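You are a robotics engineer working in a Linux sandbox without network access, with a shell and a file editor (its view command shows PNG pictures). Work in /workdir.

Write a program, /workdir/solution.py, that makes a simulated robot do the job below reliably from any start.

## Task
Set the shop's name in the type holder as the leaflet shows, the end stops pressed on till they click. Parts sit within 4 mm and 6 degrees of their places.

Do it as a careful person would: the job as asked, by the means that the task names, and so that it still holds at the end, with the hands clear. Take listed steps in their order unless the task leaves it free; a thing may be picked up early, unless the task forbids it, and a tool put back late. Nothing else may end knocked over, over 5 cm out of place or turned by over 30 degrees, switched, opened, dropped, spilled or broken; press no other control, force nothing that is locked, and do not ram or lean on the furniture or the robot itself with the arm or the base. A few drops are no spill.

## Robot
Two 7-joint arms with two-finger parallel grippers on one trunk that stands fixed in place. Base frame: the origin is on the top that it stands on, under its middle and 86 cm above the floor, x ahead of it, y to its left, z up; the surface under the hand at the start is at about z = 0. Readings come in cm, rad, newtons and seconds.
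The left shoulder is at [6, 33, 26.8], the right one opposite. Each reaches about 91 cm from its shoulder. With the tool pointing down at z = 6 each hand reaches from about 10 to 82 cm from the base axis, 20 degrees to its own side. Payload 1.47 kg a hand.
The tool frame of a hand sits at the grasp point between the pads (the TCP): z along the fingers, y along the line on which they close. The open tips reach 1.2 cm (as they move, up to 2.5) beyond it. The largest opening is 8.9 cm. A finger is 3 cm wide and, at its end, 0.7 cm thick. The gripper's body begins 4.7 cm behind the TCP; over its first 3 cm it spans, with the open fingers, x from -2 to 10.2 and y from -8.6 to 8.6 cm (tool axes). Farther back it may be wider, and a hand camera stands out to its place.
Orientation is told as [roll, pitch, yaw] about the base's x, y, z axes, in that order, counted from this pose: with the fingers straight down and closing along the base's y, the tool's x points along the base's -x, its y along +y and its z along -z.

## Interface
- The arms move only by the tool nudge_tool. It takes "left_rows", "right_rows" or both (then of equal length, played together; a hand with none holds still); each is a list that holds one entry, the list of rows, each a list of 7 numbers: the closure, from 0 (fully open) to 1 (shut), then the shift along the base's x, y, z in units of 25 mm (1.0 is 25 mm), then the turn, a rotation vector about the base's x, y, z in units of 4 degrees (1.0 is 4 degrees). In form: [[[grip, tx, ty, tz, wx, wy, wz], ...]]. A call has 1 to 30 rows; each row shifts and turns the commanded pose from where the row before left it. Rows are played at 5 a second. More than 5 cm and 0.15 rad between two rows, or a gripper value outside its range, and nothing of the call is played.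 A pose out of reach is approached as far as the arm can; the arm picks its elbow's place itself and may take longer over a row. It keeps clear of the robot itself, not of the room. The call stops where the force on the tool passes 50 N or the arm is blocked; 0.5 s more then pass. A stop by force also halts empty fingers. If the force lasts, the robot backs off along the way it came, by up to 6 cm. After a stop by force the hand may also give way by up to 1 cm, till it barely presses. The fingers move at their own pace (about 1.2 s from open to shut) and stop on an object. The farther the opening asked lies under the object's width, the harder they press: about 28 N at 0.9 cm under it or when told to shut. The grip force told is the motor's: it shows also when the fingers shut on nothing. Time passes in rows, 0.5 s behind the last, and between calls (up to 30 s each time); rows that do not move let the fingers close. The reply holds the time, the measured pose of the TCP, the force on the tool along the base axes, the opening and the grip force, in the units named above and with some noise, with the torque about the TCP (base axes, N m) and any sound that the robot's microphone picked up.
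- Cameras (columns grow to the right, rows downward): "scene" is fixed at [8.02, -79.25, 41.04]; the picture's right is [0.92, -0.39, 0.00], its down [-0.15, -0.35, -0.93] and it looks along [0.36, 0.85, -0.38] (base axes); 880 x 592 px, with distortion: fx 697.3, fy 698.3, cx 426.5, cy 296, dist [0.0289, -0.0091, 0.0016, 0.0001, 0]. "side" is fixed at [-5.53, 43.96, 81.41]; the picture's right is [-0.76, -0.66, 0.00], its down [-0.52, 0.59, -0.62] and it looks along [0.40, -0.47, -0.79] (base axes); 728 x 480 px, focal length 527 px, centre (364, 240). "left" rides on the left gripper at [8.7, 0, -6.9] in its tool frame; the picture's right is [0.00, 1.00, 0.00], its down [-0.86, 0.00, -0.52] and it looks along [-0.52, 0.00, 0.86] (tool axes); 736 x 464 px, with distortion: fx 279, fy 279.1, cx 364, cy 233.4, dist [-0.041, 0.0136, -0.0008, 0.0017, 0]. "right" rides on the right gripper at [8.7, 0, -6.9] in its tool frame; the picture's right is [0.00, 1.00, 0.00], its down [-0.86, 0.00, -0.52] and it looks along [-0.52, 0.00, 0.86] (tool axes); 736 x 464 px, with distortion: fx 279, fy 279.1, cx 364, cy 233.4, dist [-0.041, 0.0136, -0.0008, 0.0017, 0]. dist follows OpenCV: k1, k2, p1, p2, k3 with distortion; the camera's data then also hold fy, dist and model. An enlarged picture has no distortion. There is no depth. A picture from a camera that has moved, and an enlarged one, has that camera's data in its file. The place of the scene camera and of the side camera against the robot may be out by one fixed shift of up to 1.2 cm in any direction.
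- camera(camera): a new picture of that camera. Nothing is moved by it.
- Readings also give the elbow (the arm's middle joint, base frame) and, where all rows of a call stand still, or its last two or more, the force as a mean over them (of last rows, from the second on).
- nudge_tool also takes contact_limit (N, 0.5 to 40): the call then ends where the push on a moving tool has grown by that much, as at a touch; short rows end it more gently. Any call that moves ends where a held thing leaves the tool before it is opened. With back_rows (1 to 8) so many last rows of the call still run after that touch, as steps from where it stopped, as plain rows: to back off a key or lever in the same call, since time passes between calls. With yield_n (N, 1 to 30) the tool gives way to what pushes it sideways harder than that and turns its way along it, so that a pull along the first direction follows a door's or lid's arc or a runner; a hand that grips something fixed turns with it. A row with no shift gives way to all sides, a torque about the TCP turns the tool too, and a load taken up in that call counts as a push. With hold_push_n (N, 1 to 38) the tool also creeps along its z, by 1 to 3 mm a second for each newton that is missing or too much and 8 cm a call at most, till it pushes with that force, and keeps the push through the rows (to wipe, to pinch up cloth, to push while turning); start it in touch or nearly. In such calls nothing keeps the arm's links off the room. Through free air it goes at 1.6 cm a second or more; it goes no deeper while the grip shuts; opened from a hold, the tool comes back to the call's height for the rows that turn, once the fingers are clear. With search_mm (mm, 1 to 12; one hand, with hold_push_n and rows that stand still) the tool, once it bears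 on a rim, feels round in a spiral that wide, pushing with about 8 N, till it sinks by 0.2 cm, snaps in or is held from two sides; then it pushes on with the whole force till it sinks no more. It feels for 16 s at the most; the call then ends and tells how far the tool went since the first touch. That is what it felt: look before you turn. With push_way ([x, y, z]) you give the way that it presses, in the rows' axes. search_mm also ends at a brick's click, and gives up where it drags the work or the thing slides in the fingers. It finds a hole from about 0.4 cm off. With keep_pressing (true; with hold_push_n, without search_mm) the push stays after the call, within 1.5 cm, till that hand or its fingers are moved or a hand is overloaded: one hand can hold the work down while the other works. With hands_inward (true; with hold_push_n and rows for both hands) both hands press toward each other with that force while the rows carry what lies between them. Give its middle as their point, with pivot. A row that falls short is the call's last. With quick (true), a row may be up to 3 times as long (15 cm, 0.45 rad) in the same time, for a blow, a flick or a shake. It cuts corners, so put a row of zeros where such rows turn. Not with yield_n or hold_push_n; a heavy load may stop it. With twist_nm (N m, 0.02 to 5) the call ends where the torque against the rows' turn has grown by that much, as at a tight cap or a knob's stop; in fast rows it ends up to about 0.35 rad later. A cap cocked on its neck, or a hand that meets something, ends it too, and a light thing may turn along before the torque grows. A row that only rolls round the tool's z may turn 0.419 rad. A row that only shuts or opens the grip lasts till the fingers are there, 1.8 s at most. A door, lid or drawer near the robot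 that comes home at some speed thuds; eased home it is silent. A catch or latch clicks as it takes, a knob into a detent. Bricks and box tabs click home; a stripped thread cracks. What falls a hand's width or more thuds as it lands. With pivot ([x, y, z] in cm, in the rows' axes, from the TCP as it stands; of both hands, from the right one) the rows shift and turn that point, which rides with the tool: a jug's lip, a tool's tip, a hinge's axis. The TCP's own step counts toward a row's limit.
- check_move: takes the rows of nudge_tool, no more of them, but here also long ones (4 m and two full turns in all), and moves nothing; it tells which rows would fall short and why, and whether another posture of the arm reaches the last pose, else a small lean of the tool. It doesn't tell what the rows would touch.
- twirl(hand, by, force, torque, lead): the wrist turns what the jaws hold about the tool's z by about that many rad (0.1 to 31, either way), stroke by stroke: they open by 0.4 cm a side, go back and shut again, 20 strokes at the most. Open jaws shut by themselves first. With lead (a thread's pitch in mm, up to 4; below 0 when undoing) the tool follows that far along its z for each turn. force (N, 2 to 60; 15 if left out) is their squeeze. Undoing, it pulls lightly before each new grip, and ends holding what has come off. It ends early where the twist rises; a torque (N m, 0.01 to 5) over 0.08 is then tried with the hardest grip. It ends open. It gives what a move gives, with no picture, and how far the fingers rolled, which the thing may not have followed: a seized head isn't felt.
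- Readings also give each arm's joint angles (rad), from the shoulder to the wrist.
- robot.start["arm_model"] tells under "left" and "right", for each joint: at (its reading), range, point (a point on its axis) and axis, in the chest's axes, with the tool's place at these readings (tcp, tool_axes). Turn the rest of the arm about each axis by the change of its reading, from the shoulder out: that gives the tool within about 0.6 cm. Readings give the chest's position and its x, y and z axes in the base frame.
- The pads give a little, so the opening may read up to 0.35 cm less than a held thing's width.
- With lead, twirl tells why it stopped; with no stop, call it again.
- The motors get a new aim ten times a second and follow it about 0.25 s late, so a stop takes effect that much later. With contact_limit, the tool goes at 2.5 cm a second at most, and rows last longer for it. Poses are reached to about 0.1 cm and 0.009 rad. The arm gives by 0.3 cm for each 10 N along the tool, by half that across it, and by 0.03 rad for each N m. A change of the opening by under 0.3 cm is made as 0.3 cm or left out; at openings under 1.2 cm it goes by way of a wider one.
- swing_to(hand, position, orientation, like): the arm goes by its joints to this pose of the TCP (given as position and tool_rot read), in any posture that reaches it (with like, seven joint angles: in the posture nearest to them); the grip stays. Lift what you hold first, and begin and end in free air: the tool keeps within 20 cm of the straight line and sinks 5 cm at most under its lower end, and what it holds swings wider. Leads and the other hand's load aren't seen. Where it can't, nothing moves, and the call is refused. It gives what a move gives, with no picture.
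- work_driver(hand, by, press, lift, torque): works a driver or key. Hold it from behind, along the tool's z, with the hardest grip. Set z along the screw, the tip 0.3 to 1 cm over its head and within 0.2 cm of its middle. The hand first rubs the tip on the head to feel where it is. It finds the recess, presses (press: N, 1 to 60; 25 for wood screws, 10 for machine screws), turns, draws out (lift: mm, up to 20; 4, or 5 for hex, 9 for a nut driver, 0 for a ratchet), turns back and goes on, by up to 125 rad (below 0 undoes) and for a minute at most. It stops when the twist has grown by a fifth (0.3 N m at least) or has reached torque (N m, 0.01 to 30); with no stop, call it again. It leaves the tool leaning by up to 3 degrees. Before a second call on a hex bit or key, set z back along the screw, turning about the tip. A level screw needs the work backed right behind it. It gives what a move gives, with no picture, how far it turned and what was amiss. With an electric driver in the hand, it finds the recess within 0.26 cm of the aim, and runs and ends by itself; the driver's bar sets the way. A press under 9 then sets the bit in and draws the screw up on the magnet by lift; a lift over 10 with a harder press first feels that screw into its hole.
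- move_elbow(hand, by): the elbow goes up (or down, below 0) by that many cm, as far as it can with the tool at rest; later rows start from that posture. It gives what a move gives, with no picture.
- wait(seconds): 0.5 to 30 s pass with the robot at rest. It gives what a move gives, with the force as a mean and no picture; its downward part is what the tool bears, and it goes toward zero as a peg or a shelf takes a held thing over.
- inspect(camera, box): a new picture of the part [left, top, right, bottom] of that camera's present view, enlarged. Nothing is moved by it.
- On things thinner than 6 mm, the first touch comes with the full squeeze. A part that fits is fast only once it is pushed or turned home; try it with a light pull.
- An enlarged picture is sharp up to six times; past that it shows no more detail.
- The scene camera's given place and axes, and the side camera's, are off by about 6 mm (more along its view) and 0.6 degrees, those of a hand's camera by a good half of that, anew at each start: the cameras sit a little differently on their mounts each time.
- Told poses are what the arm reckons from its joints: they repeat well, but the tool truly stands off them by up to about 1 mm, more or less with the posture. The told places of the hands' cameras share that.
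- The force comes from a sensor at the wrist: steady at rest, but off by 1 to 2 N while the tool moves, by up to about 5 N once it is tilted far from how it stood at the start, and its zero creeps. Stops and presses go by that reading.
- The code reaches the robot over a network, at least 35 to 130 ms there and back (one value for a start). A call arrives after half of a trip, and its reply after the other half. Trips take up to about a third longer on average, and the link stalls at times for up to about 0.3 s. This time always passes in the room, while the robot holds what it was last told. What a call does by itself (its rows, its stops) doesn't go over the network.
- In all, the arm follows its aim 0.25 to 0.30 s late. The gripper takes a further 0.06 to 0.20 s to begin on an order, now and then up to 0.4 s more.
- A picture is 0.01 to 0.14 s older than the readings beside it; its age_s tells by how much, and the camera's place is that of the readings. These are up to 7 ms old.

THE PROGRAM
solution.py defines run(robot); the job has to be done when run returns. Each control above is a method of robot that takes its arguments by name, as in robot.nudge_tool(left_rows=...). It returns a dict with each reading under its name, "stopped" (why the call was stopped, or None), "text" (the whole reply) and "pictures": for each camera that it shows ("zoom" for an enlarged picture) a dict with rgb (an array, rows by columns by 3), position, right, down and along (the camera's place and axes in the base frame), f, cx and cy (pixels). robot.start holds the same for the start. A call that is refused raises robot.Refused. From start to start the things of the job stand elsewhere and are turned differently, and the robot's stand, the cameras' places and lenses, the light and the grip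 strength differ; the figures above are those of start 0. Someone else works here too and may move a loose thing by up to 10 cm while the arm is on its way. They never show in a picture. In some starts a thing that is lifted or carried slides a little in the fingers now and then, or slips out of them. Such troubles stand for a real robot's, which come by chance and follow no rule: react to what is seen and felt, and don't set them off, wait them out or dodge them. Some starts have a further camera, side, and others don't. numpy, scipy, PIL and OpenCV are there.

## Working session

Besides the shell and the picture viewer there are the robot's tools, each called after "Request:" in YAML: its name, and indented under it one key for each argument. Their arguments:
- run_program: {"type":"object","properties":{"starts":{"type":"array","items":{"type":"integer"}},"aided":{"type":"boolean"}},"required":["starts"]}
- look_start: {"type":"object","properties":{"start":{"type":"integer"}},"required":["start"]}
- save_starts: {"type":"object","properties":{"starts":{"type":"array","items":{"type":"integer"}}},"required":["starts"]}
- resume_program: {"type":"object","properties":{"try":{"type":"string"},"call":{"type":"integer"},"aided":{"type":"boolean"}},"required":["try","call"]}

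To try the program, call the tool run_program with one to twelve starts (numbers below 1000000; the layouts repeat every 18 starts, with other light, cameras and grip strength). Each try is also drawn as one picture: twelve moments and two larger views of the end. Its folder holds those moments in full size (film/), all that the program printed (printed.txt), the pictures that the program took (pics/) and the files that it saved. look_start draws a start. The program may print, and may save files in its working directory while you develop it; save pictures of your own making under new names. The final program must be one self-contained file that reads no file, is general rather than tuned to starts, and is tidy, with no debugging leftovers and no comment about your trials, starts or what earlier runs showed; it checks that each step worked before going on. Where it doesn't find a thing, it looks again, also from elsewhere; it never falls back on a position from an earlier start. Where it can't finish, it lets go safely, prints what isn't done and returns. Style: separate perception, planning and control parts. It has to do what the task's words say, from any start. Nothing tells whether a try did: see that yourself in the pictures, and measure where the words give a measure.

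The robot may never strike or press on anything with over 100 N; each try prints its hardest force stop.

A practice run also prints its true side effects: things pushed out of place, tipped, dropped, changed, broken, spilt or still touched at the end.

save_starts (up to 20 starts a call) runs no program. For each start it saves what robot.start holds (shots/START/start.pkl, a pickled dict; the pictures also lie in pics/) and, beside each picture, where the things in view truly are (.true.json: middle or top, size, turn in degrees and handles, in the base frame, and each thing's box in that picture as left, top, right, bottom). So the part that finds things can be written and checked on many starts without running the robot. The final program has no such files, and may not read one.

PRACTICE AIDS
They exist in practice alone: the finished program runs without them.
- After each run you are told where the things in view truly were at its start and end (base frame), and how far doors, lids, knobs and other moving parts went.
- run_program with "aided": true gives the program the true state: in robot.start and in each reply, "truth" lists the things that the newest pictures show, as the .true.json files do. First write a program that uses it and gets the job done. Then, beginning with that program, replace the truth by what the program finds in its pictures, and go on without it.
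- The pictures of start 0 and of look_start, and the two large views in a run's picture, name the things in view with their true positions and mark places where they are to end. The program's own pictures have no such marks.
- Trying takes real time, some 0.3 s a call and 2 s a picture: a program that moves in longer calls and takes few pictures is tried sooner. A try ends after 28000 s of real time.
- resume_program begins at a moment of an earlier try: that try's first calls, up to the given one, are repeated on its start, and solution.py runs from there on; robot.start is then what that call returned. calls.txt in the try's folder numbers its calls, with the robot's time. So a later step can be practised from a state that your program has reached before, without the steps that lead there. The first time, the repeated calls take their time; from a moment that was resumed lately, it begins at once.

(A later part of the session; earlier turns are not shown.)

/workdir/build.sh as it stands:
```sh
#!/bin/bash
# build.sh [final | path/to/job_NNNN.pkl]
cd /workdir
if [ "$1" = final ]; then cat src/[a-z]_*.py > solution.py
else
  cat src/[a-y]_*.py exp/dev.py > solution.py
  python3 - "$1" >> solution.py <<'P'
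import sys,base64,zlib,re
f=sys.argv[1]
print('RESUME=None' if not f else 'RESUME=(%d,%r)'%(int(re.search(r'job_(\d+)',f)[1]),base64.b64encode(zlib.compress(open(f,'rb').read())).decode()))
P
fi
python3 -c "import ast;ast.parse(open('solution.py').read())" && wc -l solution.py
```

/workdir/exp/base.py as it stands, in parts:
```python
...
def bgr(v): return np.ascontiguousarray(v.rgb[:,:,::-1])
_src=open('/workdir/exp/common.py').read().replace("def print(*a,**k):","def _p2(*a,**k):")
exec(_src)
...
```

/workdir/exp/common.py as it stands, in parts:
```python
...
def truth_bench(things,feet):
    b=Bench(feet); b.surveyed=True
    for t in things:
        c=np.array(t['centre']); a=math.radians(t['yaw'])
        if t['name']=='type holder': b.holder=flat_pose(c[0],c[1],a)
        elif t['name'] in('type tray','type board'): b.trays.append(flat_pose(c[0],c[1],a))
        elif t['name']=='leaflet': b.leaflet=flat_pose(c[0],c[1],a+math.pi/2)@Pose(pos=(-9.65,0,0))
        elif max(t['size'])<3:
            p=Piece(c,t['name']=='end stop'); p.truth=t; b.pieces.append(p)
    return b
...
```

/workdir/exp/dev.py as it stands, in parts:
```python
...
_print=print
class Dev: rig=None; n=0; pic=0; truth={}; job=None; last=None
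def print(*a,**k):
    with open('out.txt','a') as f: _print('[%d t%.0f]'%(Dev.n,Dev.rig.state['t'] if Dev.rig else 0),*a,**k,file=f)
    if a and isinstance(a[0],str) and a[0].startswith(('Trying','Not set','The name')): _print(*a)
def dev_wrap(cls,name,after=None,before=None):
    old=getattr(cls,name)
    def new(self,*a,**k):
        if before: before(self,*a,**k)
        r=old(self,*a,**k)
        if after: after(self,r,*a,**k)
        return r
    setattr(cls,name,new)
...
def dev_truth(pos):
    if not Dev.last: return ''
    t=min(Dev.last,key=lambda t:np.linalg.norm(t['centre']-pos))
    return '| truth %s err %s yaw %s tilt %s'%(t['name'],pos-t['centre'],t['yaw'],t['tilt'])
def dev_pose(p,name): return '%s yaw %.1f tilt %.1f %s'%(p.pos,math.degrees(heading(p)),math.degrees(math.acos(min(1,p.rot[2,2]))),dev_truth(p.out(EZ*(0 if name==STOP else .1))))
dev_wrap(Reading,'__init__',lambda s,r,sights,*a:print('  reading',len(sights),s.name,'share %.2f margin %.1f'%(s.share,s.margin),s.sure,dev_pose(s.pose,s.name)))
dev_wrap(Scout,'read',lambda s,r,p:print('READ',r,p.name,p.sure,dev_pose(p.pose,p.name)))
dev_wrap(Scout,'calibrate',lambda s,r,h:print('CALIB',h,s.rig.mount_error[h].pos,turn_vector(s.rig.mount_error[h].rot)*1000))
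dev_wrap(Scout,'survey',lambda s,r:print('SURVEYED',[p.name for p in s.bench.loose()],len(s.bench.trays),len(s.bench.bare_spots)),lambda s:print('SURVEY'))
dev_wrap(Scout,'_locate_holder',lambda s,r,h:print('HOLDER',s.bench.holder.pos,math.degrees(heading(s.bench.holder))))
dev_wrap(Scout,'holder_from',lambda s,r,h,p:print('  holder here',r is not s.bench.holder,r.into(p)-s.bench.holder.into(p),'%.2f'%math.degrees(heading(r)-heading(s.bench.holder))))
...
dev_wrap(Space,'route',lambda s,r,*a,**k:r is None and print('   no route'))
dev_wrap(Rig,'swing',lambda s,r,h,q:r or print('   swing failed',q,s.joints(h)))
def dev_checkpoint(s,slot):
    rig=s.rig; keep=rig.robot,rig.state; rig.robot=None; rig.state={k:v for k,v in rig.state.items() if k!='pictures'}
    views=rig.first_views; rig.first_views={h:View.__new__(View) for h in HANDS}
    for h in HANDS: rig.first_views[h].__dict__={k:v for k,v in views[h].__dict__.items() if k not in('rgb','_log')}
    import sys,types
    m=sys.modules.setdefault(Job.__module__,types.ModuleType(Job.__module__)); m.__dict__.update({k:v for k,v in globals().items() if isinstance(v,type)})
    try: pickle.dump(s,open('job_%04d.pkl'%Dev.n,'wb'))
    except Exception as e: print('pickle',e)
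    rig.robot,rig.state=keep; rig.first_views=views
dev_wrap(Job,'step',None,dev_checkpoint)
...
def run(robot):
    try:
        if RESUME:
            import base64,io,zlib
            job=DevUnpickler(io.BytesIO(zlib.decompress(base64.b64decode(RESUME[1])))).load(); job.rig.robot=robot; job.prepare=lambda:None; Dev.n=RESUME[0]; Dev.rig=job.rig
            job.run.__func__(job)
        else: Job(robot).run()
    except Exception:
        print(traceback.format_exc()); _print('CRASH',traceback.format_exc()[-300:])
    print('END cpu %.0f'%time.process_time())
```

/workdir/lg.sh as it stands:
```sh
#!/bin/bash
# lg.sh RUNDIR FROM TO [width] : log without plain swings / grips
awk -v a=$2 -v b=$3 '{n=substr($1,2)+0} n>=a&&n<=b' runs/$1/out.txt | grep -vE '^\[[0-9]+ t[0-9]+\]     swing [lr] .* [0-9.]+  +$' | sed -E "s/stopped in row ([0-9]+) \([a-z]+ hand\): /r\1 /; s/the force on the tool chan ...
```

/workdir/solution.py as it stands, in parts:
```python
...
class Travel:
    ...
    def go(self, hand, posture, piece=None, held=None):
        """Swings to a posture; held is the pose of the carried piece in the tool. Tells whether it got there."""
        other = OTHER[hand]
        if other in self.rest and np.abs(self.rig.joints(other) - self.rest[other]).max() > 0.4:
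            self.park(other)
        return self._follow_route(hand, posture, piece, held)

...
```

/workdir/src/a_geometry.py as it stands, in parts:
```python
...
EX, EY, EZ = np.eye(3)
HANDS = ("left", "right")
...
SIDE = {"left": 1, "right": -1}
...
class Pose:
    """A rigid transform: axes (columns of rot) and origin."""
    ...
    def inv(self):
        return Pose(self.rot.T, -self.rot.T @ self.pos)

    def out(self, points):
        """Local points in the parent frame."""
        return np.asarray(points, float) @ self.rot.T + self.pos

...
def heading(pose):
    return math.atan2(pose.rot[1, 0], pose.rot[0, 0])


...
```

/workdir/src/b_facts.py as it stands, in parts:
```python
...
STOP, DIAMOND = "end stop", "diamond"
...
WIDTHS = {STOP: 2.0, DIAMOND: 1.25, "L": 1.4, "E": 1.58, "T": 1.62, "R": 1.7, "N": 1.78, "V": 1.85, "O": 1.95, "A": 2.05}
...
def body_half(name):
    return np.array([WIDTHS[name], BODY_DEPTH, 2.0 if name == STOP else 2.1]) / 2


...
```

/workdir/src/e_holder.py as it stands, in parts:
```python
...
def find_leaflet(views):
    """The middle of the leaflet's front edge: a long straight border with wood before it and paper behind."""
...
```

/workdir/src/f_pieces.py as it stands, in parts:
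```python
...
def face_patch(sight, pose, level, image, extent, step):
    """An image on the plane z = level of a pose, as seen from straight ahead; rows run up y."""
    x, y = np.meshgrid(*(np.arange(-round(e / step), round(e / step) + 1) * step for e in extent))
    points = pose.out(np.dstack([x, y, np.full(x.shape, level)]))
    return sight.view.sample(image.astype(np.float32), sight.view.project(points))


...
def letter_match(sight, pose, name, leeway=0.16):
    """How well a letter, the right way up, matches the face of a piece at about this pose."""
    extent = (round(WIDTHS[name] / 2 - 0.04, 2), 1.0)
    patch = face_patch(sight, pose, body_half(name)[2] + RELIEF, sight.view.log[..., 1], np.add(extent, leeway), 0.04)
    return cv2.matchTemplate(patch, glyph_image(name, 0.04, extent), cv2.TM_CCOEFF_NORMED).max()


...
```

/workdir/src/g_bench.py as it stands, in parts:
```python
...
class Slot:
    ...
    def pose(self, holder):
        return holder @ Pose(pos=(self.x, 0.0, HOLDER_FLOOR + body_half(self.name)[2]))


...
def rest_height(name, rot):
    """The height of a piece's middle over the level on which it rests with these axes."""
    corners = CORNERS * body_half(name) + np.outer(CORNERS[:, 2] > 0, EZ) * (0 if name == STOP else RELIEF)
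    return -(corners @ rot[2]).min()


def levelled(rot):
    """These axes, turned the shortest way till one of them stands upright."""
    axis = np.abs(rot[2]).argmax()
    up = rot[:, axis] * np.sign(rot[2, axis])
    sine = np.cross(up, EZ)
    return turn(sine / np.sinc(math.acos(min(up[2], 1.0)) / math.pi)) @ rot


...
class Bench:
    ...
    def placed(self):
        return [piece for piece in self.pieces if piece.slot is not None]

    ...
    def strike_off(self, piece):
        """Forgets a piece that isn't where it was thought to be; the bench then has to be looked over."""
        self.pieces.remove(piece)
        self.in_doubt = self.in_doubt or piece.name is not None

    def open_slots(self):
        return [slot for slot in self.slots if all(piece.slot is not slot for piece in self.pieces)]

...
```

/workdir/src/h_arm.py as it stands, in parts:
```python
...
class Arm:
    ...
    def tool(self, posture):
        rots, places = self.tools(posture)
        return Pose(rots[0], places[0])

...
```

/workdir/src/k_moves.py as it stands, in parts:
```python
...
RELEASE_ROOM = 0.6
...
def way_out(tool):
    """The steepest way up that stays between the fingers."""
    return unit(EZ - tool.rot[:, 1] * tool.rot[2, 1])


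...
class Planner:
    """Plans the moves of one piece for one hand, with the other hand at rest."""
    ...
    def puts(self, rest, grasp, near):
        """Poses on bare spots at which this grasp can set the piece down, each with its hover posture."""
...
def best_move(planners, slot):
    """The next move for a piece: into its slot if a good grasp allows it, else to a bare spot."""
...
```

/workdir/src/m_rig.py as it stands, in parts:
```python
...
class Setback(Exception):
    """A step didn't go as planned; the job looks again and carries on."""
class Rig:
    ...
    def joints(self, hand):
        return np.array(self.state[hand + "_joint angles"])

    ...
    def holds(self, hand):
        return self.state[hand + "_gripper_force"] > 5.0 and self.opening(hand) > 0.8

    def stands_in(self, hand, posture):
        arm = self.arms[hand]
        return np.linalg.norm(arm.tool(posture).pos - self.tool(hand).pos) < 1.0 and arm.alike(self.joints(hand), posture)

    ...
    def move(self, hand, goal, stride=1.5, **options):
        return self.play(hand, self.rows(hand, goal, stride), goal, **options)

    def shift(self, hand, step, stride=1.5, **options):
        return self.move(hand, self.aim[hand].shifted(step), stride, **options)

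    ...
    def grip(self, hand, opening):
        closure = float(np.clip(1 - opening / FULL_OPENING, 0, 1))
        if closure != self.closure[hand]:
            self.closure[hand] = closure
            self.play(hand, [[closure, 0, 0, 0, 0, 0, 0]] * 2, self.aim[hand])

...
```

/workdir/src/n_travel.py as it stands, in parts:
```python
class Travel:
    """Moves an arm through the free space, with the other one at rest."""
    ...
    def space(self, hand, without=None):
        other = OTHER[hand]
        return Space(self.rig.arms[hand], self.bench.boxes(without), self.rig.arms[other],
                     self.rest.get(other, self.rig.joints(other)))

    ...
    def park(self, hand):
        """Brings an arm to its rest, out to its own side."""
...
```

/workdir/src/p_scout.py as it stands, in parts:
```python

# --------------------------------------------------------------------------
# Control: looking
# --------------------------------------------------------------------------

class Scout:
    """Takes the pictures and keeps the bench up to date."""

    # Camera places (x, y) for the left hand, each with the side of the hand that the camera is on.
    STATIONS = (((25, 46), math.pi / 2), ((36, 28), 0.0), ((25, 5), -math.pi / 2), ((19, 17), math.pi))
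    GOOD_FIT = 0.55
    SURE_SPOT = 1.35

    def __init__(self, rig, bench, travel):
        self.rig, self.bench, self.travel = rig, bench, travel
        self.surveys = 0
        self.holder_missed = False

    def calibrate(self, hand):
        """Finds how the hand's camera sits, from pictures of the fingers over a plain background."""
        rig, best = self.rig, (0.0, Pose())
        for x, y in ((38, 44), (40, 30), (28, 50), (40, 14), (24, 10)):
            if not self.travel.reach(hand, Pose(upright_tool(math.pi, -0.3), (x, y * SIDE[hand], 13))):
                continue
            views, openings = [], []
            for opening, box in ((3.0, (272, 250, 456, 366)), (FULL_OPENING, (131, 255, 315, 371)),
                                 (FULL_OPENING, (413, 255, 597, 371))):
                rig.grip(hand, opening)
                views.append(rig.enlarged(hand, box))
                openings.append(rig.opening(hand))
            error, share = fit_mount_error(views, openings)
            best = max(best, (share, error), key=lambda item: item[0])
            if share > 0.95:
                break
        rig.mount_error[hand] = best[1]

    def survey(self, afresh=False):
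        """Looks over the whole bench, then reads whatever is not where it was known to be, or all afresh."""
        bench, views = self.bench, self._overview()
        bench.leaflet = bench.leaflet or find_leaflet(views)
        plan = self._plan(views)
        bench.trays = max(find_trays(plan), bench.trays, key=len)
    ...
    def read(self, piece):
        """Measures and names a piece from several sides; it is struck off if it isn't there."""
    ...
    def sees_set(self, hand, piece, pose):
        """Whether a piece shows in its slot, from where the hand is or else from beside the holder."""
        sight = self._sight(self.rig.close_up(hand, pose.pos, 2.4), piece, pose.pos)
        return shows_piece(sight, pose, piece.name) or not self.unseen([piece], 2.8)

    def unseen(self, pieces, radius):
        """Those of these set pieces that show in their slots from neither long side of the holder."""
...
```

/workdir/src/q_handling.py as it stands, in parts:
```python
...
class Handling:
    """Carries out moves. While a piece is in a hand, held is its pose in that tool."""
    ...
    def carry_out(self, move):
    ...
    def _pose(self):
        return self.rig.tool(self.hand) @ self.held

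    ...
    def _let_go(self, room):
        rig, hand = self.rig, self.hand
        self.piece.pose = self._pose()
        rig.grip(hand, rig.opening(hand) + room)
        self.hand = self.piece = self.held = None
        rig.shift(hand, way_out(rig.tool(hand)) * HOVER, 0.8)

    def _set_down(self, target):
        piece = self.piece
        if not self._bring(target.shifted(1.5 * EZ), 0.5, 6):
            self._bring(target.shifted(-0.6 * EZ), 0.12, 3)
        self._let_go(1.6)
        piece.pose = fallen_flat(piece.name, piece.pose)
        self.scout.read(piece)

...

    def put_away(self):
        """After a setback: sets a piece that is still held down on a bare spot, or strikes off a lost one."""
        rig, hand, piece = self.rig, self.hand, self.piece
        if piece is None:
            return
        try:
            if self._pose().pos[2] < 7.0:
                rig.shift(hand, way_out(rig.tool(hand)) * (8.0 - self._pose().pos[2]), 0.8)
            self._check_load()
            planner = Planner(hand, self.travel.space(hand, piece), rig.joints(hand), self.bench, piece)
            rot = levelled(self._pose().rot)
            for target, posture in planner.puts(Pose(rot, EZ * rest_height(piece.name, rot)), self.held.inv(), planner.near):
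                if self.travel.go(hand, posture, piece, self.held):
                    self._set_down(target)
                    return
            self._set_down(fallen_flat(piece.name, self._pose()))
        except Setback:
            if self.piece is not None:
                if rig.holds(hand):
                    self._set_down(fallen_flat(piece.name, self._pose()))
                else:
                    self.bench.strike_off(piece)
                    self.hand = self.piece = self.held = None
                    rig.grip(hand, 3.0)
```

```bash
cd /workdir && python3 - <<'P'
import re
s=open('src/q_handling.py').read()
i=s.index('    def put_away(self):')
s=s[:i]+'''    def put_away(self):
        """After a setback: sets a piece that is still held down on a bare spot, or strikes off a lost one."""
        try:
            if self.piece is not None:
                self._carry_aside()
        finally:
            if self.piece is not None:
                self._give_up_load()

    def _carry_aside(self):
        rig, hand, piece = self.rig, self.hand, self.piece
        if self._pose().pos[2] < 7.0:
            rig.shift(hand, way_out(rig.tool(hand)) * (8.0 - self._pose().pos[2]), 0.8)
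        if not rig.holds(hand):
            return
        planner = Planner(hand, self.travel.space(hand, piece), rig.joints(hand), self.bench, piece)
        rot = levelled(self._pose().rot)
        for target, posture in planner.puts(Pose(rot, EZ * rest_height(piece.name, rot)), self.held.inv(), planner.near):
            if self.travel.go(hand, posture, piece, self.held):
                self._set_down(target)
                return

    def _give_up_load(self):
        """Lowers whatever the hand still holds till it touches something, and opens the hand."""
        rig, hand = self.rig, self.hand
        self.bench.strike_off(self.piece)
        if rig.holds(hand):
            rig.shift(hand, -EZ * self._pose().pos[2], 0.2, contact_limit=3)
            self._let_go(RELEASE_ROOM)
        self.hand = self.piece = self.held = None
        rig.grip(hand, 3.0)
'''
open('src/q_handling.py','w').write(s)

open('src/r_job.py','w').write('''

# --------------------------------------------------------------------------
# The job
# --------------------------------------------------------------------------

class Job:
    MOST_SETBACKS = 40
    MOST_SEARCHES = 4
    MOST_MOVES = 10

    def __init__(self, robot):
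        self.troubles = (Setback, robot.Refused, ValueError, cv2.error)
        self.rig = Rig(robot)
        self.bench = Bench([arm.shoulder for arm in self.rig.arms.values()])
        self.travel = Travel(self.rig, self.bench)
        self.scout = Scout(self.rig, self.bench, self.travel)
        self.handling = Handling(self.rig, self.bench, self.travel, self.scout)
        self.searches = 0
        self.line_checked = False

    def run(self):
        for _ in range(self.MOST_SETBACKS):
            if self.succeeds(self.work):
                break
            self.succeeds(self.handling.put_away)
        for hand in HANDS:
            any(self.succeeds(self.travel.park, hand) for _ in range(2))
        missing = [slot.name for slot in self.bench.open_slots()]
        print("Not set: " + ", ".join(missing) + "." if missing else "The name is set and both end stops have clicked.")

    def succeeds(self, action, *arguments):
        try:
            action(*arguments)
        except self.troubles as trouble:
            print(f"Setback: {trouble}.")
            return False
        return True

    def work(self):
        """Carries on from wherever the job stands, till it is done or a piece can't be found."""
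        self.prepare()
        while self.searches <= self.MOST_SEARCHES:
            if self.bench.in_doubt:
                self.scout.survey()
            elif self.bench.open_slots():
                self.step(self.bench.open_slots()[0])
            elif not self.line_checked:
                self.line_checked = True
                self.scout.check_line()
            else:
                return

    def prepare(self):
        """Brings both arms to their rests and calibrates their cameras, once."""
        rig, bench = self.rig, self.bench
        bench.leaflet = bench.leaflet or find_leaflet(list(rig.first_views.values()))
        for hand in sorted(HANDS, key=lambda hand: -SIDE[hand] * rig.tool(hand).pos[1]):
            if hand not in self.travel.rest:
                self.travel.park(hand)
        for hand in HANDS:
            if hand not in self.scout.calibrated:
                self.scout.calibrate(hand)

    def step(self, slot):
        """One look or one move toward filling a slot."""
        piece = self.choose(slot)
        if piece is None:
            self.searches += 1
            if self.searches <= self.MOST_SEARCHES:
                self.scout.survey(afresh=self.searches % 2 == 0)
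        elif not piece.sure and piece.readings < 2 + piece.moves + piece.face_up:
            self.scout.read(piece)
        elif move := best_move(self.planners(piece), slot):
            self.handling.carry_out(move)
            self.searches = 0 if move.slot else self.searches
        else:
            self.scout.read(piece)
            raise Setback(f"no way was found to take the {slot.name}")

    def choose(self, slot):
        """The handiest piece with this slot's name; after a vain search, also one whose face hasn't been seen."""
        loose = [piece for piece in self.bench.loose() if piece.name and piece.moves < self.MOST_MOVES]
        named = [piece for piece in loose if piece.name == slot.name]
        if named:
            return max(named, key=lambda piece: (piece.sure, -len(piece.failed_picks), piece.face_up, piece.moves,
                                                 piece.pose.rot[2, 2]))
        unsure = [piece for piece in loose if not (piece.sure or piece.face_up) and piece.dark == (slot.name == STOP)]
        return min(unsure if self.searches > 1 else [], key=lambda piece: abs(WIDTHS[piece.name] - WIDTHS[slot.name]),
                   default=None)

    def planners(self, piece):
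        hands = sorted(HANDS, key=lambda hand: -SIDE[hand] * piece.pose.pos[1])
        return [Planner(hand, self.travel.space(hand, piece), self.rig.joints(hand), self.bench, piece) for hand in hands]
''')

s=open('src/p_scout.py').read()
s=s.replace('''        self.surveys = 0
''','''        self.calibrated = set()
        self.surveys = 0
''')
s=s.replace('''        rig.mount_error[hand] = best[1]
''','''        rig.mount_error[hand] = best[1]
        self.calibrated.add(hand)
''')
s=s.replace('''        return shows_piece(sight, pose, piece.name) or not self.unseen([piece], 2.8)

    def unseen(self''','''        return shows_piece(sight, pose, piece.name) or not self._unseen([piece], 2.8)

    def check_line(self):
        """Looks at the finished line; a piece that doesn't show in it is read again."""
        for piece in self._unseen([piece for piece in self.bench.placed() if piece.name != STOP], 9.5):
            piece.slot = None
            self.read(piece)

    def _unseen(self''')
open('src/p_scout.py','w').write(s)

s=open('exp/dev.py').read()
s=s.replace("('Trying','Not set','The name')","('Setback','Not set','The name')")
s=s.replace("lambda s,r,p:print('READ',r,p.name,p.sure,dev_pose(p.pose,p.name))","lambda s,r,p:print('READ',p in s.bench.pieces,p.name,p.sure,'IN SLOT' if p.slot else '',dev_pose(p.pose,p.name))")
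s=s.replace("dev_wrap(Scout,'survey',lambda s,r:print('SURVEYED',[p.name for p in s.bench.loose()],len(s.bench.trays),len(s.bench.bare_spots)),lambda s:print('SURVEY'))","dev_wrap(Scout,'survey',lambda s,r,**k:print('SURVEYED',[p.name+'?'*(not p.sure) for p in s.bench.loose()],len(s.bench.trays),len(s.bench.bare_spots)),lambda s,**k:print('SURVEY',k))")
s=s.replace("dev_wrap(Scout,'_locate_holder',lambda s,r,h:print('HOLDER',s.bench.holder.pos,math.degrees(heading(s.bench.holder))))","dev_wrap(Scout,'_locate_holder',lambda s,r,h:print('HOLDER',s.bench.holder and (s.bench.holder.pos,math.degrees(heading(s.bench.holder)))))")
s=s.replace("dev_wrap(Rig,'swing',lambda s,r,h,q:r or print('   swing failed',q,s.joints(h)))",'''dev_wrap(Rig,'swing',lambda s,r,h,q:s.stands_in(h,q) or print('   swing failed',r,q,s.joints(h)))
_fh=fit_holder
def fit_holder(*a,**k):
    r=_fh(*a,**k); print('  holder share %.2f'%r[1]); return r
_lv=label_votes
def label_votes(*a,**k):
    r=_lv(*a,**k); print('  label votes %.2f'%r); return r
_sp=shows_piece
def shows_piece(sight,pose,name):
    r=_sp(sight,pose,name); v=sight.view
    m=face_patch(sight,pose,body_half(STOP)[2],sight.colours.brass|sight.colours.wood,(0.8,0.8),0.1).mean() if name==STOP else letter_match(sight,pose,name,0.24)
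    print('  shows',name,r,'%.2f'%m,dev_truth(pose.out(EZ*(0 if name==STOP else .1))))
    im=np.ascontiguousarray(v.rgb[:,:,::-1]); cv2.putText(im,'%d %s %.2f'%(Dev.n,name,m),(140,30),0,.9,(255,255,0),2); cv2.imwrite('set_%04d.jpg'%Dev.n,im)
    return r
_succeeds=Job.succeeds
def dev_succeeds(self,action,*a):
    def logged(*a):
        try: action(*a)
        except Setback: raise
        except Exception: print(traceback.format_exc()); _print('TROUBLE',traceback.format_exc()[-200:]); raise
    return _succeeds(self,logged,*a)
Job.succeeds=dev_succeeds''')
s=s.replace("rig=s.rig; keep=rig.robot,rig.state;","rig=s.rig; tr=s.troubles; s.troubles=None; keep=rig.robot,rig.state;").replace("rig.robot,rig.state=keep; rig.first_views=views","rig.robot,rig.state=keep; rig.first_views=views; s.troubles=tr")
s=s.replace("job.prepare=lambda:None;","job.troubles=(Setback,robot.Refused,ValueError,cv2.error);")
open('exp/dev.py','w').write(s)
s=open('exp/common.py').read().replace("b.surveyed=True","b.in_doubt=False"); open('exp/common.py','w').write(s)
P
./build.sh && cat exp/t_read.py && time python3 exp/t_read.py 3 2>&1 | tail -25
```

```text
2368 solution.py
exec(open('exp/base.py').read())
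rng=np.random.default_rng(0); R=[]; ims=[]
NV=int(sys.argv[1])
for s in (eval(sys.argv[2]) if len(sys.argv)>2 else range(12)):
    for t,V,bl in piece_sets(s):
        c=np.array(t['centre']); dark=t['name']=='end stop'; c0=c+rng.normal(0,.25,3)
        t0=time.time(); S=[Sight(v,c0,dark,bl) for v in V[:NV]]; S=[x for x in S if x.hull is not None]
        r=Reading(S,c0,dark); pose=r.pose
        name={'end stop':STOP,'diamond type':DIAMOND}.get(t['name']) or t['name'][7].upper()
        e=pose.out(EZ*(0 if dark else .1))-c; dt=np.degrees(np.arccos(pose.rot[2,2]))-t['tilt']
        m=180 if name in SAME_UPSIDE_DOWN else 360
        dy=(np.degrees(heading(pose))-t['yaw']+m/2)%m-m/2 if abs(pose.rot[2,0])<.7 else 0
        R.append((s,c[1]>0,r.share,r.margin,r.sure,*e,dt,dy,time.time()-t0))
        bad=r.name!=name or abs(dt)>3 or abs(dy)>4 or r.share<.6
        if bad and (r.sure or NV>2) or (not r.sure and NV>2):
            print(s,name,'->',r.name,'sure',r.sure,'sh %.2f mg %.1f dt %.1f dy %.1f'%(r.share,r.margin,dt,dy),e,t['tilt'])
            if bad and r.sure:
              for x in S[:3]:
                im=bgr(x.view); im=(255*(im/255.)**.7).astype(np.uint8); cv2.polylines(im,[x.hull.astype(np.int32)],True,(255,255,0),1); ims.append(drawbox(im,x.view,pose,body_half(r.name))[62:402,198:538])
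A=np.array(R,float); print('share margin sure ex ey ez dt dy time'); print(np.percentile(A[:,2:],[2,10,50,90,98],axis=0)); print('sure',A[:,4].mean())
if NV>2: print(np.array([np.r_[s,h,A[(A[:,0]==s)&(A[:,1]==h),5:8].mean(0),A[(A[:,0]==s)&(A[:,1]==h),5:8].std(0)] for s in np.unique(A[:,0]) for h in(0,1)]).reshape(-1,16).round(2))
if ims: mont(ims[:24],6,.7)
10 diamond -> diamond sure False sh 0.97 mg 0.2 dt -0.8 dy -0.5 [-0.048 -0.052  0.179] 90
10 V -> V sure False sh 0.98 mg 0.0 dt 89.7 dy -179.3 [0.053 0.007 0.067] 90
10 R -> R sure False sh 0.98 mg 2.8 dt 0.2 dy 0.0 [ 0.041 -0.01   0.145] 90
10 end stop -> end stop sure True sh 0.77 mg 6.1 dt 7.2 dy -82.1 [-0.028 -0.21  -0.069] 31
11 diamond -> diamond sure False sh 1.00 mg 1.7 dt 0.9 dy 0.0 [ 0.099 -0.008  0.291] 90
11 end stop -> end stop sure True sh 0.81 mg 4.9 dt 6.8 dy -3.7 [-0.125  0.114 -0.134] 30
share margin sure ex ey ez dt dy time
[[ 0.786  0.     0.    -0.171 -0.158 -0.038 -0.795 -1.254  0.288]
 [ 0.894  1.644  0.    -0.099 -0.086  0.004 -0.367 -0.552  0.361]
 [ 0.97   7.48   1.     0.011  0.003  0.113  0.612  0.     0.491]
 [ 0.992 11.282  1.     0.109  0.083  0.235  1.187  0.383  0.575]
 [ 0.997 17.102  1.     0.157  0.162  0.291 89.322  0.813  0.618]]
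sure 0.8461538461538461
[[ 0.    0.    0.05 -0.09  0.16  0.04  0.03  0.05  0.    1.   -0.    0.03  0.09  0.07  0.04  0.06]
 [ 1.    0.   -0.    0.03  0.13  0.04  0.04  0.07  1.    1.    0.01  0.06  0.08  0.05  0.03  0.07]
 [ 2.    0.    0.05 -0.05  0.06  0.09  0.08  0.07  2.    1.   -0.02 -0.08  0.05  0.02  0.02  0.06]
 [ 3.    0.    0.06  0.06  0.21  0.06  0.03  0.04  3.    1.    0.1  -0.02  0.06  0.04  0.04  0.06]
 [ 4.    0.   -0.05  0.04  0.22  0.03  0.04  0.07  4.    1.    0.09  0.05  0.09  0.04  0.05  0.07]
 [ 5.    0.    0.07 -0.07  0.16  0.03  0.03  0.05  5.    1.   -0.   -0.09  0.19  0.06  0.07  0.07]
 [ 6.    0.    0.03  0.02  0.2   0.06  0.04  0.07  6.    1.    0.05 -0.    0.05  0.04  0.02  0.06]
 [ 7.    0.    0.14 -0.04  0.19  0.04  0.06  0.04  7.    1.    0.01  0.    0.1   0.01  0.04  0.03]
 [ 8.    0.   -0.11 -0.01  0.11  0.06  0.05  0.02  8.    1.   -0.09  0.1   0.09  0.08  0.08  0.04]
 [ 9.    0.   -0.07  0.04  0.18  0.03  0.05  0.08  9.    1.   -0.03  0.04  0.09  0.03  0.03  0.07]
 [10.    0.    0.04 -0.06  0.12  0.03  0.03  0.08 10.    1.   -0.06 -0.05  0.07  0.07  0.07  0.07]
 [11.    0.   -0.11  0.03 -0.01  0.01  0.04  0.07 11.    1.    0.07  0.06  0.17  0.05  0.07  0.07]]
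real	1m21.686s
user	1m20.337s
sys	0m1.066s
```

Request:
run_program:
  starts: [0,1]
  aided: true

```text
start 0: the program ran to its end; ended at 1137 s after 623 calls; force stops 0; side effects: none; picture: runs/016_start0/film.png
truly, at the start (base frame, cm): type holder middle [28.7, -2.6, 1.7], turned -48.0 degrees; diamond type middle [36.6, 32.0, 1.2], turned -170.0 degrees; letter l type middle [24.4, -35.2, 1.2], turned -145.0 degrees; letter e type middle [21.7, 27.9, 0.8], turned -129.0 degrees; letter v type middle [31.3, 21.9, 2.3], turned -18.0 degrees; letter a type middle [31.6, -35.4, 2.3], turned 30.0 degrees; letter r type middle [21.5, 16.4, 1.1], turned 95.0 degrees; letter r type middle [31.2, -16.2, 0.9], turned -139.0 degrees; letter o type middle [21.0, 34.0, 1.0], turned -49.0 degrees; diamond type middle [37.4, -28.4, 1.5], turned 128.0 degrees; end stop middle [27.1, 33.6, 2.0], turned -50.0 degrees; end stop middle [34.5, -23.1, 1.4], turned -74.0 degrees; letter t type middle [32.7, 27.5, 2.2], turned -86.0 degrees; leaflet middle [62.3, -6.1, 13.3], turned -83.0 degrees; letter n type middle [32.4, -29.1, 2.2], turned -61.0 degrees; type tray middle [30.0, 24.6, 0.7], turned -87.0 degrees
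truly, at the end (base frame, cm): type holder middle [28.7, -2.6, 1.7], turned -48.0 degrees; diamond type middle [33.2, -7.7, 3.4], turned -48.0 degrees; letter l type middle [25.2, 1.4, 3.4], turned -48.0 degrees; letter e type middle [26.2, 0.3, 3.4], turned -48.0 degrees; letter v type middle [27.3, -1.0, 3.4], turned -48.0 degrees; letter a type middle [28.6, -2.5, 3.4], turned -48.0 degrees; letter r type middle [31.0, -5.1, 3.4], turned -48.0 degrees; letter r type middle [29.9, -3.9, 3.4], turned -48.0 degrees; letter o type middle [32.2, -6.5, 3.4], turned -48.0 degrees; diamond type middle [24.2, 2.5, 3.4], turned 129.0 degrees; end stop middle [34.3, -8.9, 3.2], turned -48.0 degrees; end stop middle [23.1, 3.8, 3.2], turned -48.0 degrees; letter n type middle [32.4, -29.1, 2.2], turned -61.0 degrees; letter t type middle [32.7, 27.5, 2.2], turned -86.0 degrees; type board middle [28.6, -28.2, 0.7], turned -61.0 degrees; type tray middle [30.0, 24.6, 0.7], turned -87.0 degrees
Setback: no way was found for the R.
Setback: no way was found for the E.
Setback: no way was found for the L.
The name is set and both end stops have clicked.

start 1: the program ran to its end; ended at 1552 s after 784 calls; force stops 0; side effects: none; picture: runs/016_start1/film.png
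truly, at the start (base frame, cm): type holder middle [30.3, -2.5, 1.7], turned 20.0 degrees; diamond type middle [37.5, 40.0, 1.1], turned 114.0 degrees; letter l type middle [22.7, -18.8, 1.2], turned -100.0 degrees; letter e type middle [27.8, 35.3, 2.2], turned -120.0 degrees; letter v type middle [24.0, 25.2, 1.5], turned 72.0 degrees; letter a type middle [32.8, -11.9, 1.0], turned -120.0 degrees; letter r type middle [21.7, 34.0, 0.9], turned 49.0 degrees; letter r type middle [21.5, -22.1, 0.9], turned 130.0 degrees; letter o type middle [27.9, 30.0, 2.2], turned -78.0 degrees; diamond type middle [29.4, -38.9, 1.2], turned -2.0 degrees; end stop middle [35.9, 19.5, 2.0], turned -101.0 degrees; end stop middle [33.3, -18.9, 2.0], turned -84.0 degrees; leaflet middle [63.3, -7.4, 13.3], turned -91.0 degrees; letter t type middle [33.4, 31.1, 2.2], turned -78.0 degrees; type tray middle [31.2, 27.9, 0.7], turned -78.0 degrees; letter n type middle [32.8, -28.9, 2.2], turned -90.0 degrees
truly, at the end (base frame, cm): type holder middle [30.3, -2.5, 1.7], turned 20.0 degrees; diamond type middle [23.9, -4.8, 3.4], turned 20.0 degrees; letter l type middle [25.3, -4.3, 3.4], turned 20.0 degrees; letter e type middle [26.7, -3.7, 3.4], turned 19.0 degrees; letter v type middle [28.3, -3.2, 3.4], turned 19.0 degrees; letter a type middle [30.2, -2.5, 3.4], turned 19.0 degrees; letter r type middle [31.9, -1.9, 3.4], turned 19.0 degrees; letter r type middle [33.5, -1.3, 3.4], turned 19.0 degrees; letter o type middle [35.3, -0.7, 3.4], turned -161.0 degrees; diamond type middle [36.7, -0.2, 3.4], turned 19.0 degrees; end stop middle [22.3, -5.3, 3.2], turned -160.0 degrees; end stop middle [38.3, 0.3, 3.2], turned 19.0 degrees; letter t type middle [33.4, 31.1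, 2.2], turned -78.0 degrees; letter n type middle [32.8, -28.9, 2.2], turned -90.0 degrees; type tray middle [31.2, 27.9, 0.7], turned -78.0 degrees; type board middle [30.0, -26.2, 0.7], turned -90.0 degrees
Setback: the fingers didn't get round the R.
Setback: no way was found for the R.
Setback: no way was found to the V.
Setback: no way was found for the V.
Setback: the V slipped out.
Setback: the fingers didn't get round the V.
Setback: the L has slid too far in the fingers.
The name is set and both end stops have clicked.
```

```bash
cd /workdir && ls runs/ | tail -5 && grep -nE "Setback|no route|swing failed|SURVEY|shows|holder share|label|END|Traceback" runs/016_start0/out.txt | cut -c1-200 | head -90
```

```text
013_start1
014_start0
015_start0
016_start0
016_start1
14:[15 t26] SURVEY {}
27:[37 t60]   holder share 0.91
28:[37 t60]   label votes -0.65
108:[131 t232] SURVEYED ['R', 'R', 'O', 'E', 'diamond', 'N', 'V', 'A', 'T', 'end stop', 'L', 'end stop', 'diamond'] 2 929
120:[142 t253]   holder share 1.00
138:[156 t287]   shows end stop True 0.00 | truth end stop err [-0.04 -0.06 -0.05] yaw -48.0 tilt 0
152:[169 t311]   holder share 1.00
164:[176 t326]   shows end stop True 0.00 | truth end stop err [ 0.08 -0.04 -0.04] yaw -48.0 tilt 0
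177:[188 t352]   holder share 1.00
189:[195 t365]   shows diamond True 0.90 | truth diamond type err [-0.   -0.07 -0.16] yaw -49.0 tilt 0
247:[252 t474]   holder share 1.00
258:[259 t488]   shows O True 0.86 | truth letter o type err [-0.05 -0.06 -0.07] yaw -48.0 tilt 0
268:[267 t503]    swing failed None [ 0.78 -0.05  0.02  2.63  2.03  0.03  0.28] [ 1.13 -0.15  0.37  2.78  2.51 -0.6   2.12]
269:[267 t503]    swing failed None [ 0.78 -0.03  0.09  2.64  1.86  0.15  0.2 ] [ 1.13 -0.15  0.37  2.78  2.51 -0.6   2.12]
270:[267 t503]    swing failed None [ 0.89 -0.05  0.22  2.59  2.2  -0.13  1.27] [ 1.13 -0.15  0.37  2.78  2.51 -0.6   2.12]
272:[268 t505]    swing failed None [ 0.52  0.29 -0.21  2.27  1.04  1.15 -2.52] [ 0.96 -0.15  0.24  2.77  2.15 -0.25  1.24]
273:[268 t505] Setback: no way was found for the R.
275:[269 t506]    swing failed None [ 0.9   0.07 -0.32  2.44  0.7   0.65  1.24] [ 1.12 -0.18  0.04  2.7   2.36 -0.32  0.98]
276:[269 t506]    swing failed None [ 0.9   0.07 -0.32  2.44  0.7   0.65  1.24] [ 1.12 -0.18  0.04  2.7   2.36 -0.32  0.98]
278:[270 t508]    swing failed None [ 0.9   0.07 -0.32  2.44  0.7   0.65  1.24] [ 1.12 -0.14 -0.15  2.73  1.97 -0.16  0.97]
322:[314 t591]   holder share 1.00
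334:[321 t604]   shows R True 0.80 | truth letter r type err [ 0.03 -0.11 -0.12] yaw -49.0 tilt 0
371:[355 t673]   holder share 1.00
388:[368 t699]   shows R True 0.80 | truth letter r type err [ 0.08 -0.07 -0.07] yaw -49.0 tilt 0
399:[378 t716]   holder share 1.00
412:[386 t732]   shows A True 0.85 | truth letter a type err [ 0.04 -0.05 -0.06] yaw -48.0 tilt 0
424:[397 t752]   holder share 0.99
436:[404 t766]   shows V True 0.81 | truth letter v type err [ 0.   -0.04 -0.11] yaw -48.0 tilt 0
447:[413 t784]    swing failed None [ 1.85  0.31 -1.74  2.56  0.48  0.7  -0.28] [ 1.49 -0.41 -0.92  2.74  2.36 -0.45 -1.87]
448:[413 t784]    swing failed None [ 1.85  0.31 -1.74  2.56  0.48  0.7  -0.28] [ 1.49 -0.41 -0.92  2.74  2.36 -0.45 -1.87]
449:[413 t784]    swing failed None [ 1.75  0.19 -1.51  2.53  0.8   0.56 -0.51] [ 1.49 -0.41 -0.92  2.74  2.36 -0.45 -1.87]
450:[413 t784]    swing failed None [ 1.78  0.2  -1.6   2.55  0.82  0.58 -0.64] [ 1.49 -0.41 -0.92  2.74  2.36 -0.45 -1.87]
451:[413 t784] Setback: no way was found for the E.
453:[414 t786]    swing failed None [ 1.82  0.33 -1.72  2.55  0.52  0.71 -0.8 ] [ 1.48 -0.47 -0.9   2.72  2.37 -0.52 -1.88]
454:[414 t786]    swing failed None [ 1.82  0.33 -1.72  2.55  0.52  0.71 -0.8 ] [ 1.48 -0.47 -0.9   2.72  2.37 -0.52 -1.88]
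455:[414 t786]    swing failed None [ 1.72  0.19 -1.48  2.53  0.83  0.55 -0.9 ] [ 1.48 -0.47 -0.9   2.72  2.37 -0.52 -1.88]
456:[414 t786]    swing failed None [ 1.76  0.2  -1.58  2.55  0.85  0.57 -1.04] [ 1.48 -0.47 -0.9   2.72  2.37 -0.52 -1.88]
457:[414 t786]    swing failed None [ 1.41 -0.21 -1.01  2.6   1.23  0.06 -0.84] [ 1.48 -0.47 -0.9   2.72  2.37 -0.52 -1.88]
458:[414 t786]    swing failed None [ 1.41 -0.21 -1.01  2.6   1.23  0.06 -0.84] [ 1.48 -0.47 -0.9   2.72  2.37 -0.52 -1.88]
460:[415 t788]    swing failed None [ 1.35  0.06 -1.12  2.47  0.09  0.64  0.2 ] [ 1.49 -0.36 -1.03  2.77  1.75 -0.3  -1.35]
506:[461 t870]   holder share 1.00
518:[468 t884]   shows E True 0.81 | truth letter e type err [ 0.06 -0.06 -0.11] yaw -49.0 tilt 0
530:[478 t910]    swing failed None [ 0.46 -0.4  -0.18  2.72  1.74  0.11  0.32] [ 0.44 -0.7  -0.78  2.9   2.81 -0.53  2.52]
531:[478 t910]    swing failed None [ 0.46 -0.4  -0.18  2.72  1.74  0.11  0.32] [ 0.44 -0.7  -0.78  2.9   2.81 -0.53  2.52]
533:[479 t912]    swing failed None [ 0.51 -0.3  -0.09  2.71  1.51  0.19 -0.14] [ 0.54 -0.49 -0.62  2.88  2.38 -0.37  1.57]
535:[480 t913]    swing failed None [ 0.51 -0.29 -0.02  2.73  1.32  0.26 -0.48] [ 0.54 -0.47 -0.46  2.92  2.   -0.23  0.92]
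536:[480 t913] Setback: no way was found for the L.
541:[484 t922] SURVEY {}
563:[515 t976] SURVEYED ['diamond', 'N', 'T', 'L'] 2 910
617:[568 t1073]   holder share 1.00
634:[581 t1098]   shows L True 0.80 | truth letter l type err [ 0.14 -0.12 -0.03] yaw -49.0 tilt 0
645:[591 t1117]   holder share 1.00
654:[596 t1127]   shows diamond True 0.89 | truth diamond type err [ 0.08 -0.06 -0.11] yaw 129.0 tilt 0
657:[599 t1132]   shows R True 0.86 | truth letter r type err [ 0.    0.06 -0.05] yaw -48.0 tilt 0
658:[599 t1132]   shows R True 0.84 | truth letter r type err [ 0.02 -0.02 -0.05] yaw -48.0 tilt 0
659:[599 t1132]   shows O True 0.85 | truth letter o type err [ 0.03  0.01 -0.05] yaw -48.0 tilt 0
660:[599 t1132]   shows E True 0.85 | truth letter e type err [ 0.05  0.02 -0.05] yaw -48.0 tilt 0
661:[599 t1132]   shows diamond True 0.91 | truth diamond type err [ 0.19 -0.06 -0.05] yaw 129.0 tilt 0
662:[599 t1132]   shows V True 0.92 | truth letter v type err [ 0.08  0.03 -0.05] yaw -48.0 tilt 0
663:[599 t1132]   shows A True 0.89 | truth letter a type err [ 0.07  0.07 -0.05] yaw -48.0 tilt 0
664:[599 t1132]   shows diamond True 0.85 | truth diamond type err [ 0.08  0.   -0.05] yaw -48.0 tilt 0
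665:[599 t1132]   shows L True 0.88 | truth letter l type err [ 0.07  0.04 -0.05] yaw -48.0 tilt 0
669:[601 t1137] END cpu 60
```

View /workdir/runs/016_start0/film.png

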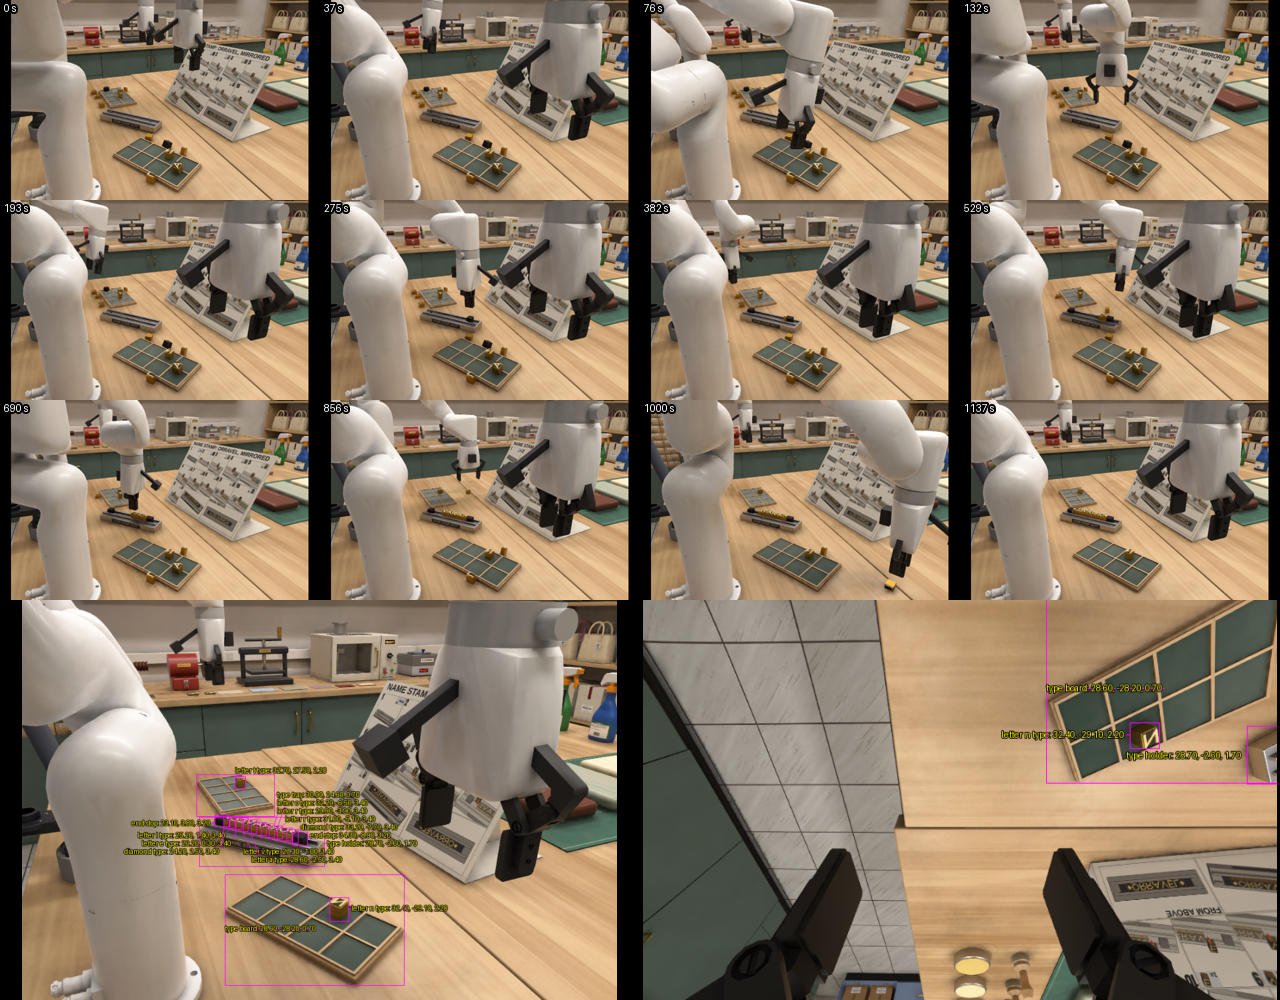

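```bash
cd /workdir && ls runs/016_start0 | grep -vE "^(fit|job|set)_" ; sed -n '275,300p' runs/016_start0/calls.txt | cut -c1-260; ./lg.sh 016_start0 259 275
```

```text
calls.txt
film
film.png
out.txt
pics
printed.txt
solution.py
275 518.9 s nudge_tool
276 520.9 s nudge_tool
277 522.7 s nudge_tool
278 526.4 s swing_to
279 526.5 s inspect
280 529.2 s swing_to
281 529.2 s inspect
282 532.2 s swing_to
283 532.3 s inspect
284 534.8 s swing_to
285 536.6 s nudge_tool
286 536.7 s inspect
287 538.4 s nudge_tool
288 542.0 s nudge_tool
289 543.6 s nudge_tool
290 545.6 s nudge_tool
291 547.6 s swing_to
292 549.2 s swing_to
293 549.3 s inspect
294 551.6 s nudge_tool
295 555.5 s nudge_tool
296 557.0 s nudge_tool
297 559.0 s nudge_tool
298 560.8 s nudge_tool
299 565.3 s swing_to
300 565.4 s inspect
[259] shows O True 0.86 | o e [-0.05 -0.06 -0.07] yaw -48.0 tilt 0
[259] MOVE R left [21.57 16.44 1.06] up [ 0. -1. 0.] -> stage [38. 4. 1.32] ax0 op2.9 cost 1.6 tilt 22/50 cpu 27
[262] nudge l [20.21 16.31 8.89] F [ 0.3 -0.3 0.2] op 2.71 0.2 
[263] refit R True share 0.97 moved [-0.04 -0.02 0.08] [ 0. -0.23 -0.07] [21.49 16.39 1.08] yaw 95.0 tilt 90.0 | r e [-0.11 -0.02 -0.02] yaw 95.0 tilt 90
[264] nudge l {cl: 6} [20.12 16.25 6.4 ] F [0.7 0. 0.2] op 2.71 0.0 
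[265] nudge l {cl: 4} [20.15 16.24 3.28] F [0.4 0. 0. ] op 2.71 0.0 
[266] nudge l [20.14 16.28 3.32] F [ 0.4 -0.6 0.2] op 1.73 28.1 
[267] nudge l [20.13 16.29 8.86] F [ 0.1 -0.2 -0.7] op 1.73 27.5 
[267] swing failed None [ 0.78 -0.05 0.02 2.63 2.03 0.03 0.28] [ 1.13 -0.15 0.37 2.78 2.51 -0.6 2.12]
[267] swing failed None [ 0.78 -0.03 0.09 2.64 1.86 0.15 0.2 ] [ 1.13 -0.15 0.37 2.78 2.51 -0.6 2.12]
[267] swing failed None [ 0.89 -0.05 0.22 2.59 2.2 -0.13 1.27] [ 1.13 -0.15 0.37 2.78 2.51 -0.6 2.12]
[268] swing failed None [ 0.52 0.29 -0.21 2.27 1.04 1.15 -2.52] [ 0.96 -0.15 0.24 2.77 2.15 -0.25 1.24]
[268] Setback: no way was found for the R.
[269] nudge l [27.62 9.88 10.1 ] F [ 0.4 -0.2 -0.8] op 1.73 28.0 
[269] swing failed None [ 0.9 0.07 -0.32 2.44 0.7 0.65 1.24] [ 1.12 -0.18 0.04 2.7 2.36 -0.32 0.98]
[269] swing failed None [ 0.9 0.07 -0.32 2.44 0.7 0.65 1.24] [ 1.12 -0.18 0.04 2.7 2.36 -0.32 0.98]
[270] swing failed None [ 0.9 0.07 -0.32 2.44 0.7 0.65 1.24] [ 1.12 -0.14 -0.15 2.73 1.97 -0.16 0.97]
[273] nudge l {cl: 6} [38.42 5.28 4.77] F [ 0.1 -0.2 -0.6] op 1.73 27.8 
[274] nudge l {cl: 3} [38.48 5.29 3.34] F [-0.2 0.2 0.5] op 1.73 28.4 r15 TOUCH
[275] nudge l [38.48 5.29 3.34] F [-0.2 -0.2 0.4] op 3.31 0.1 
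```

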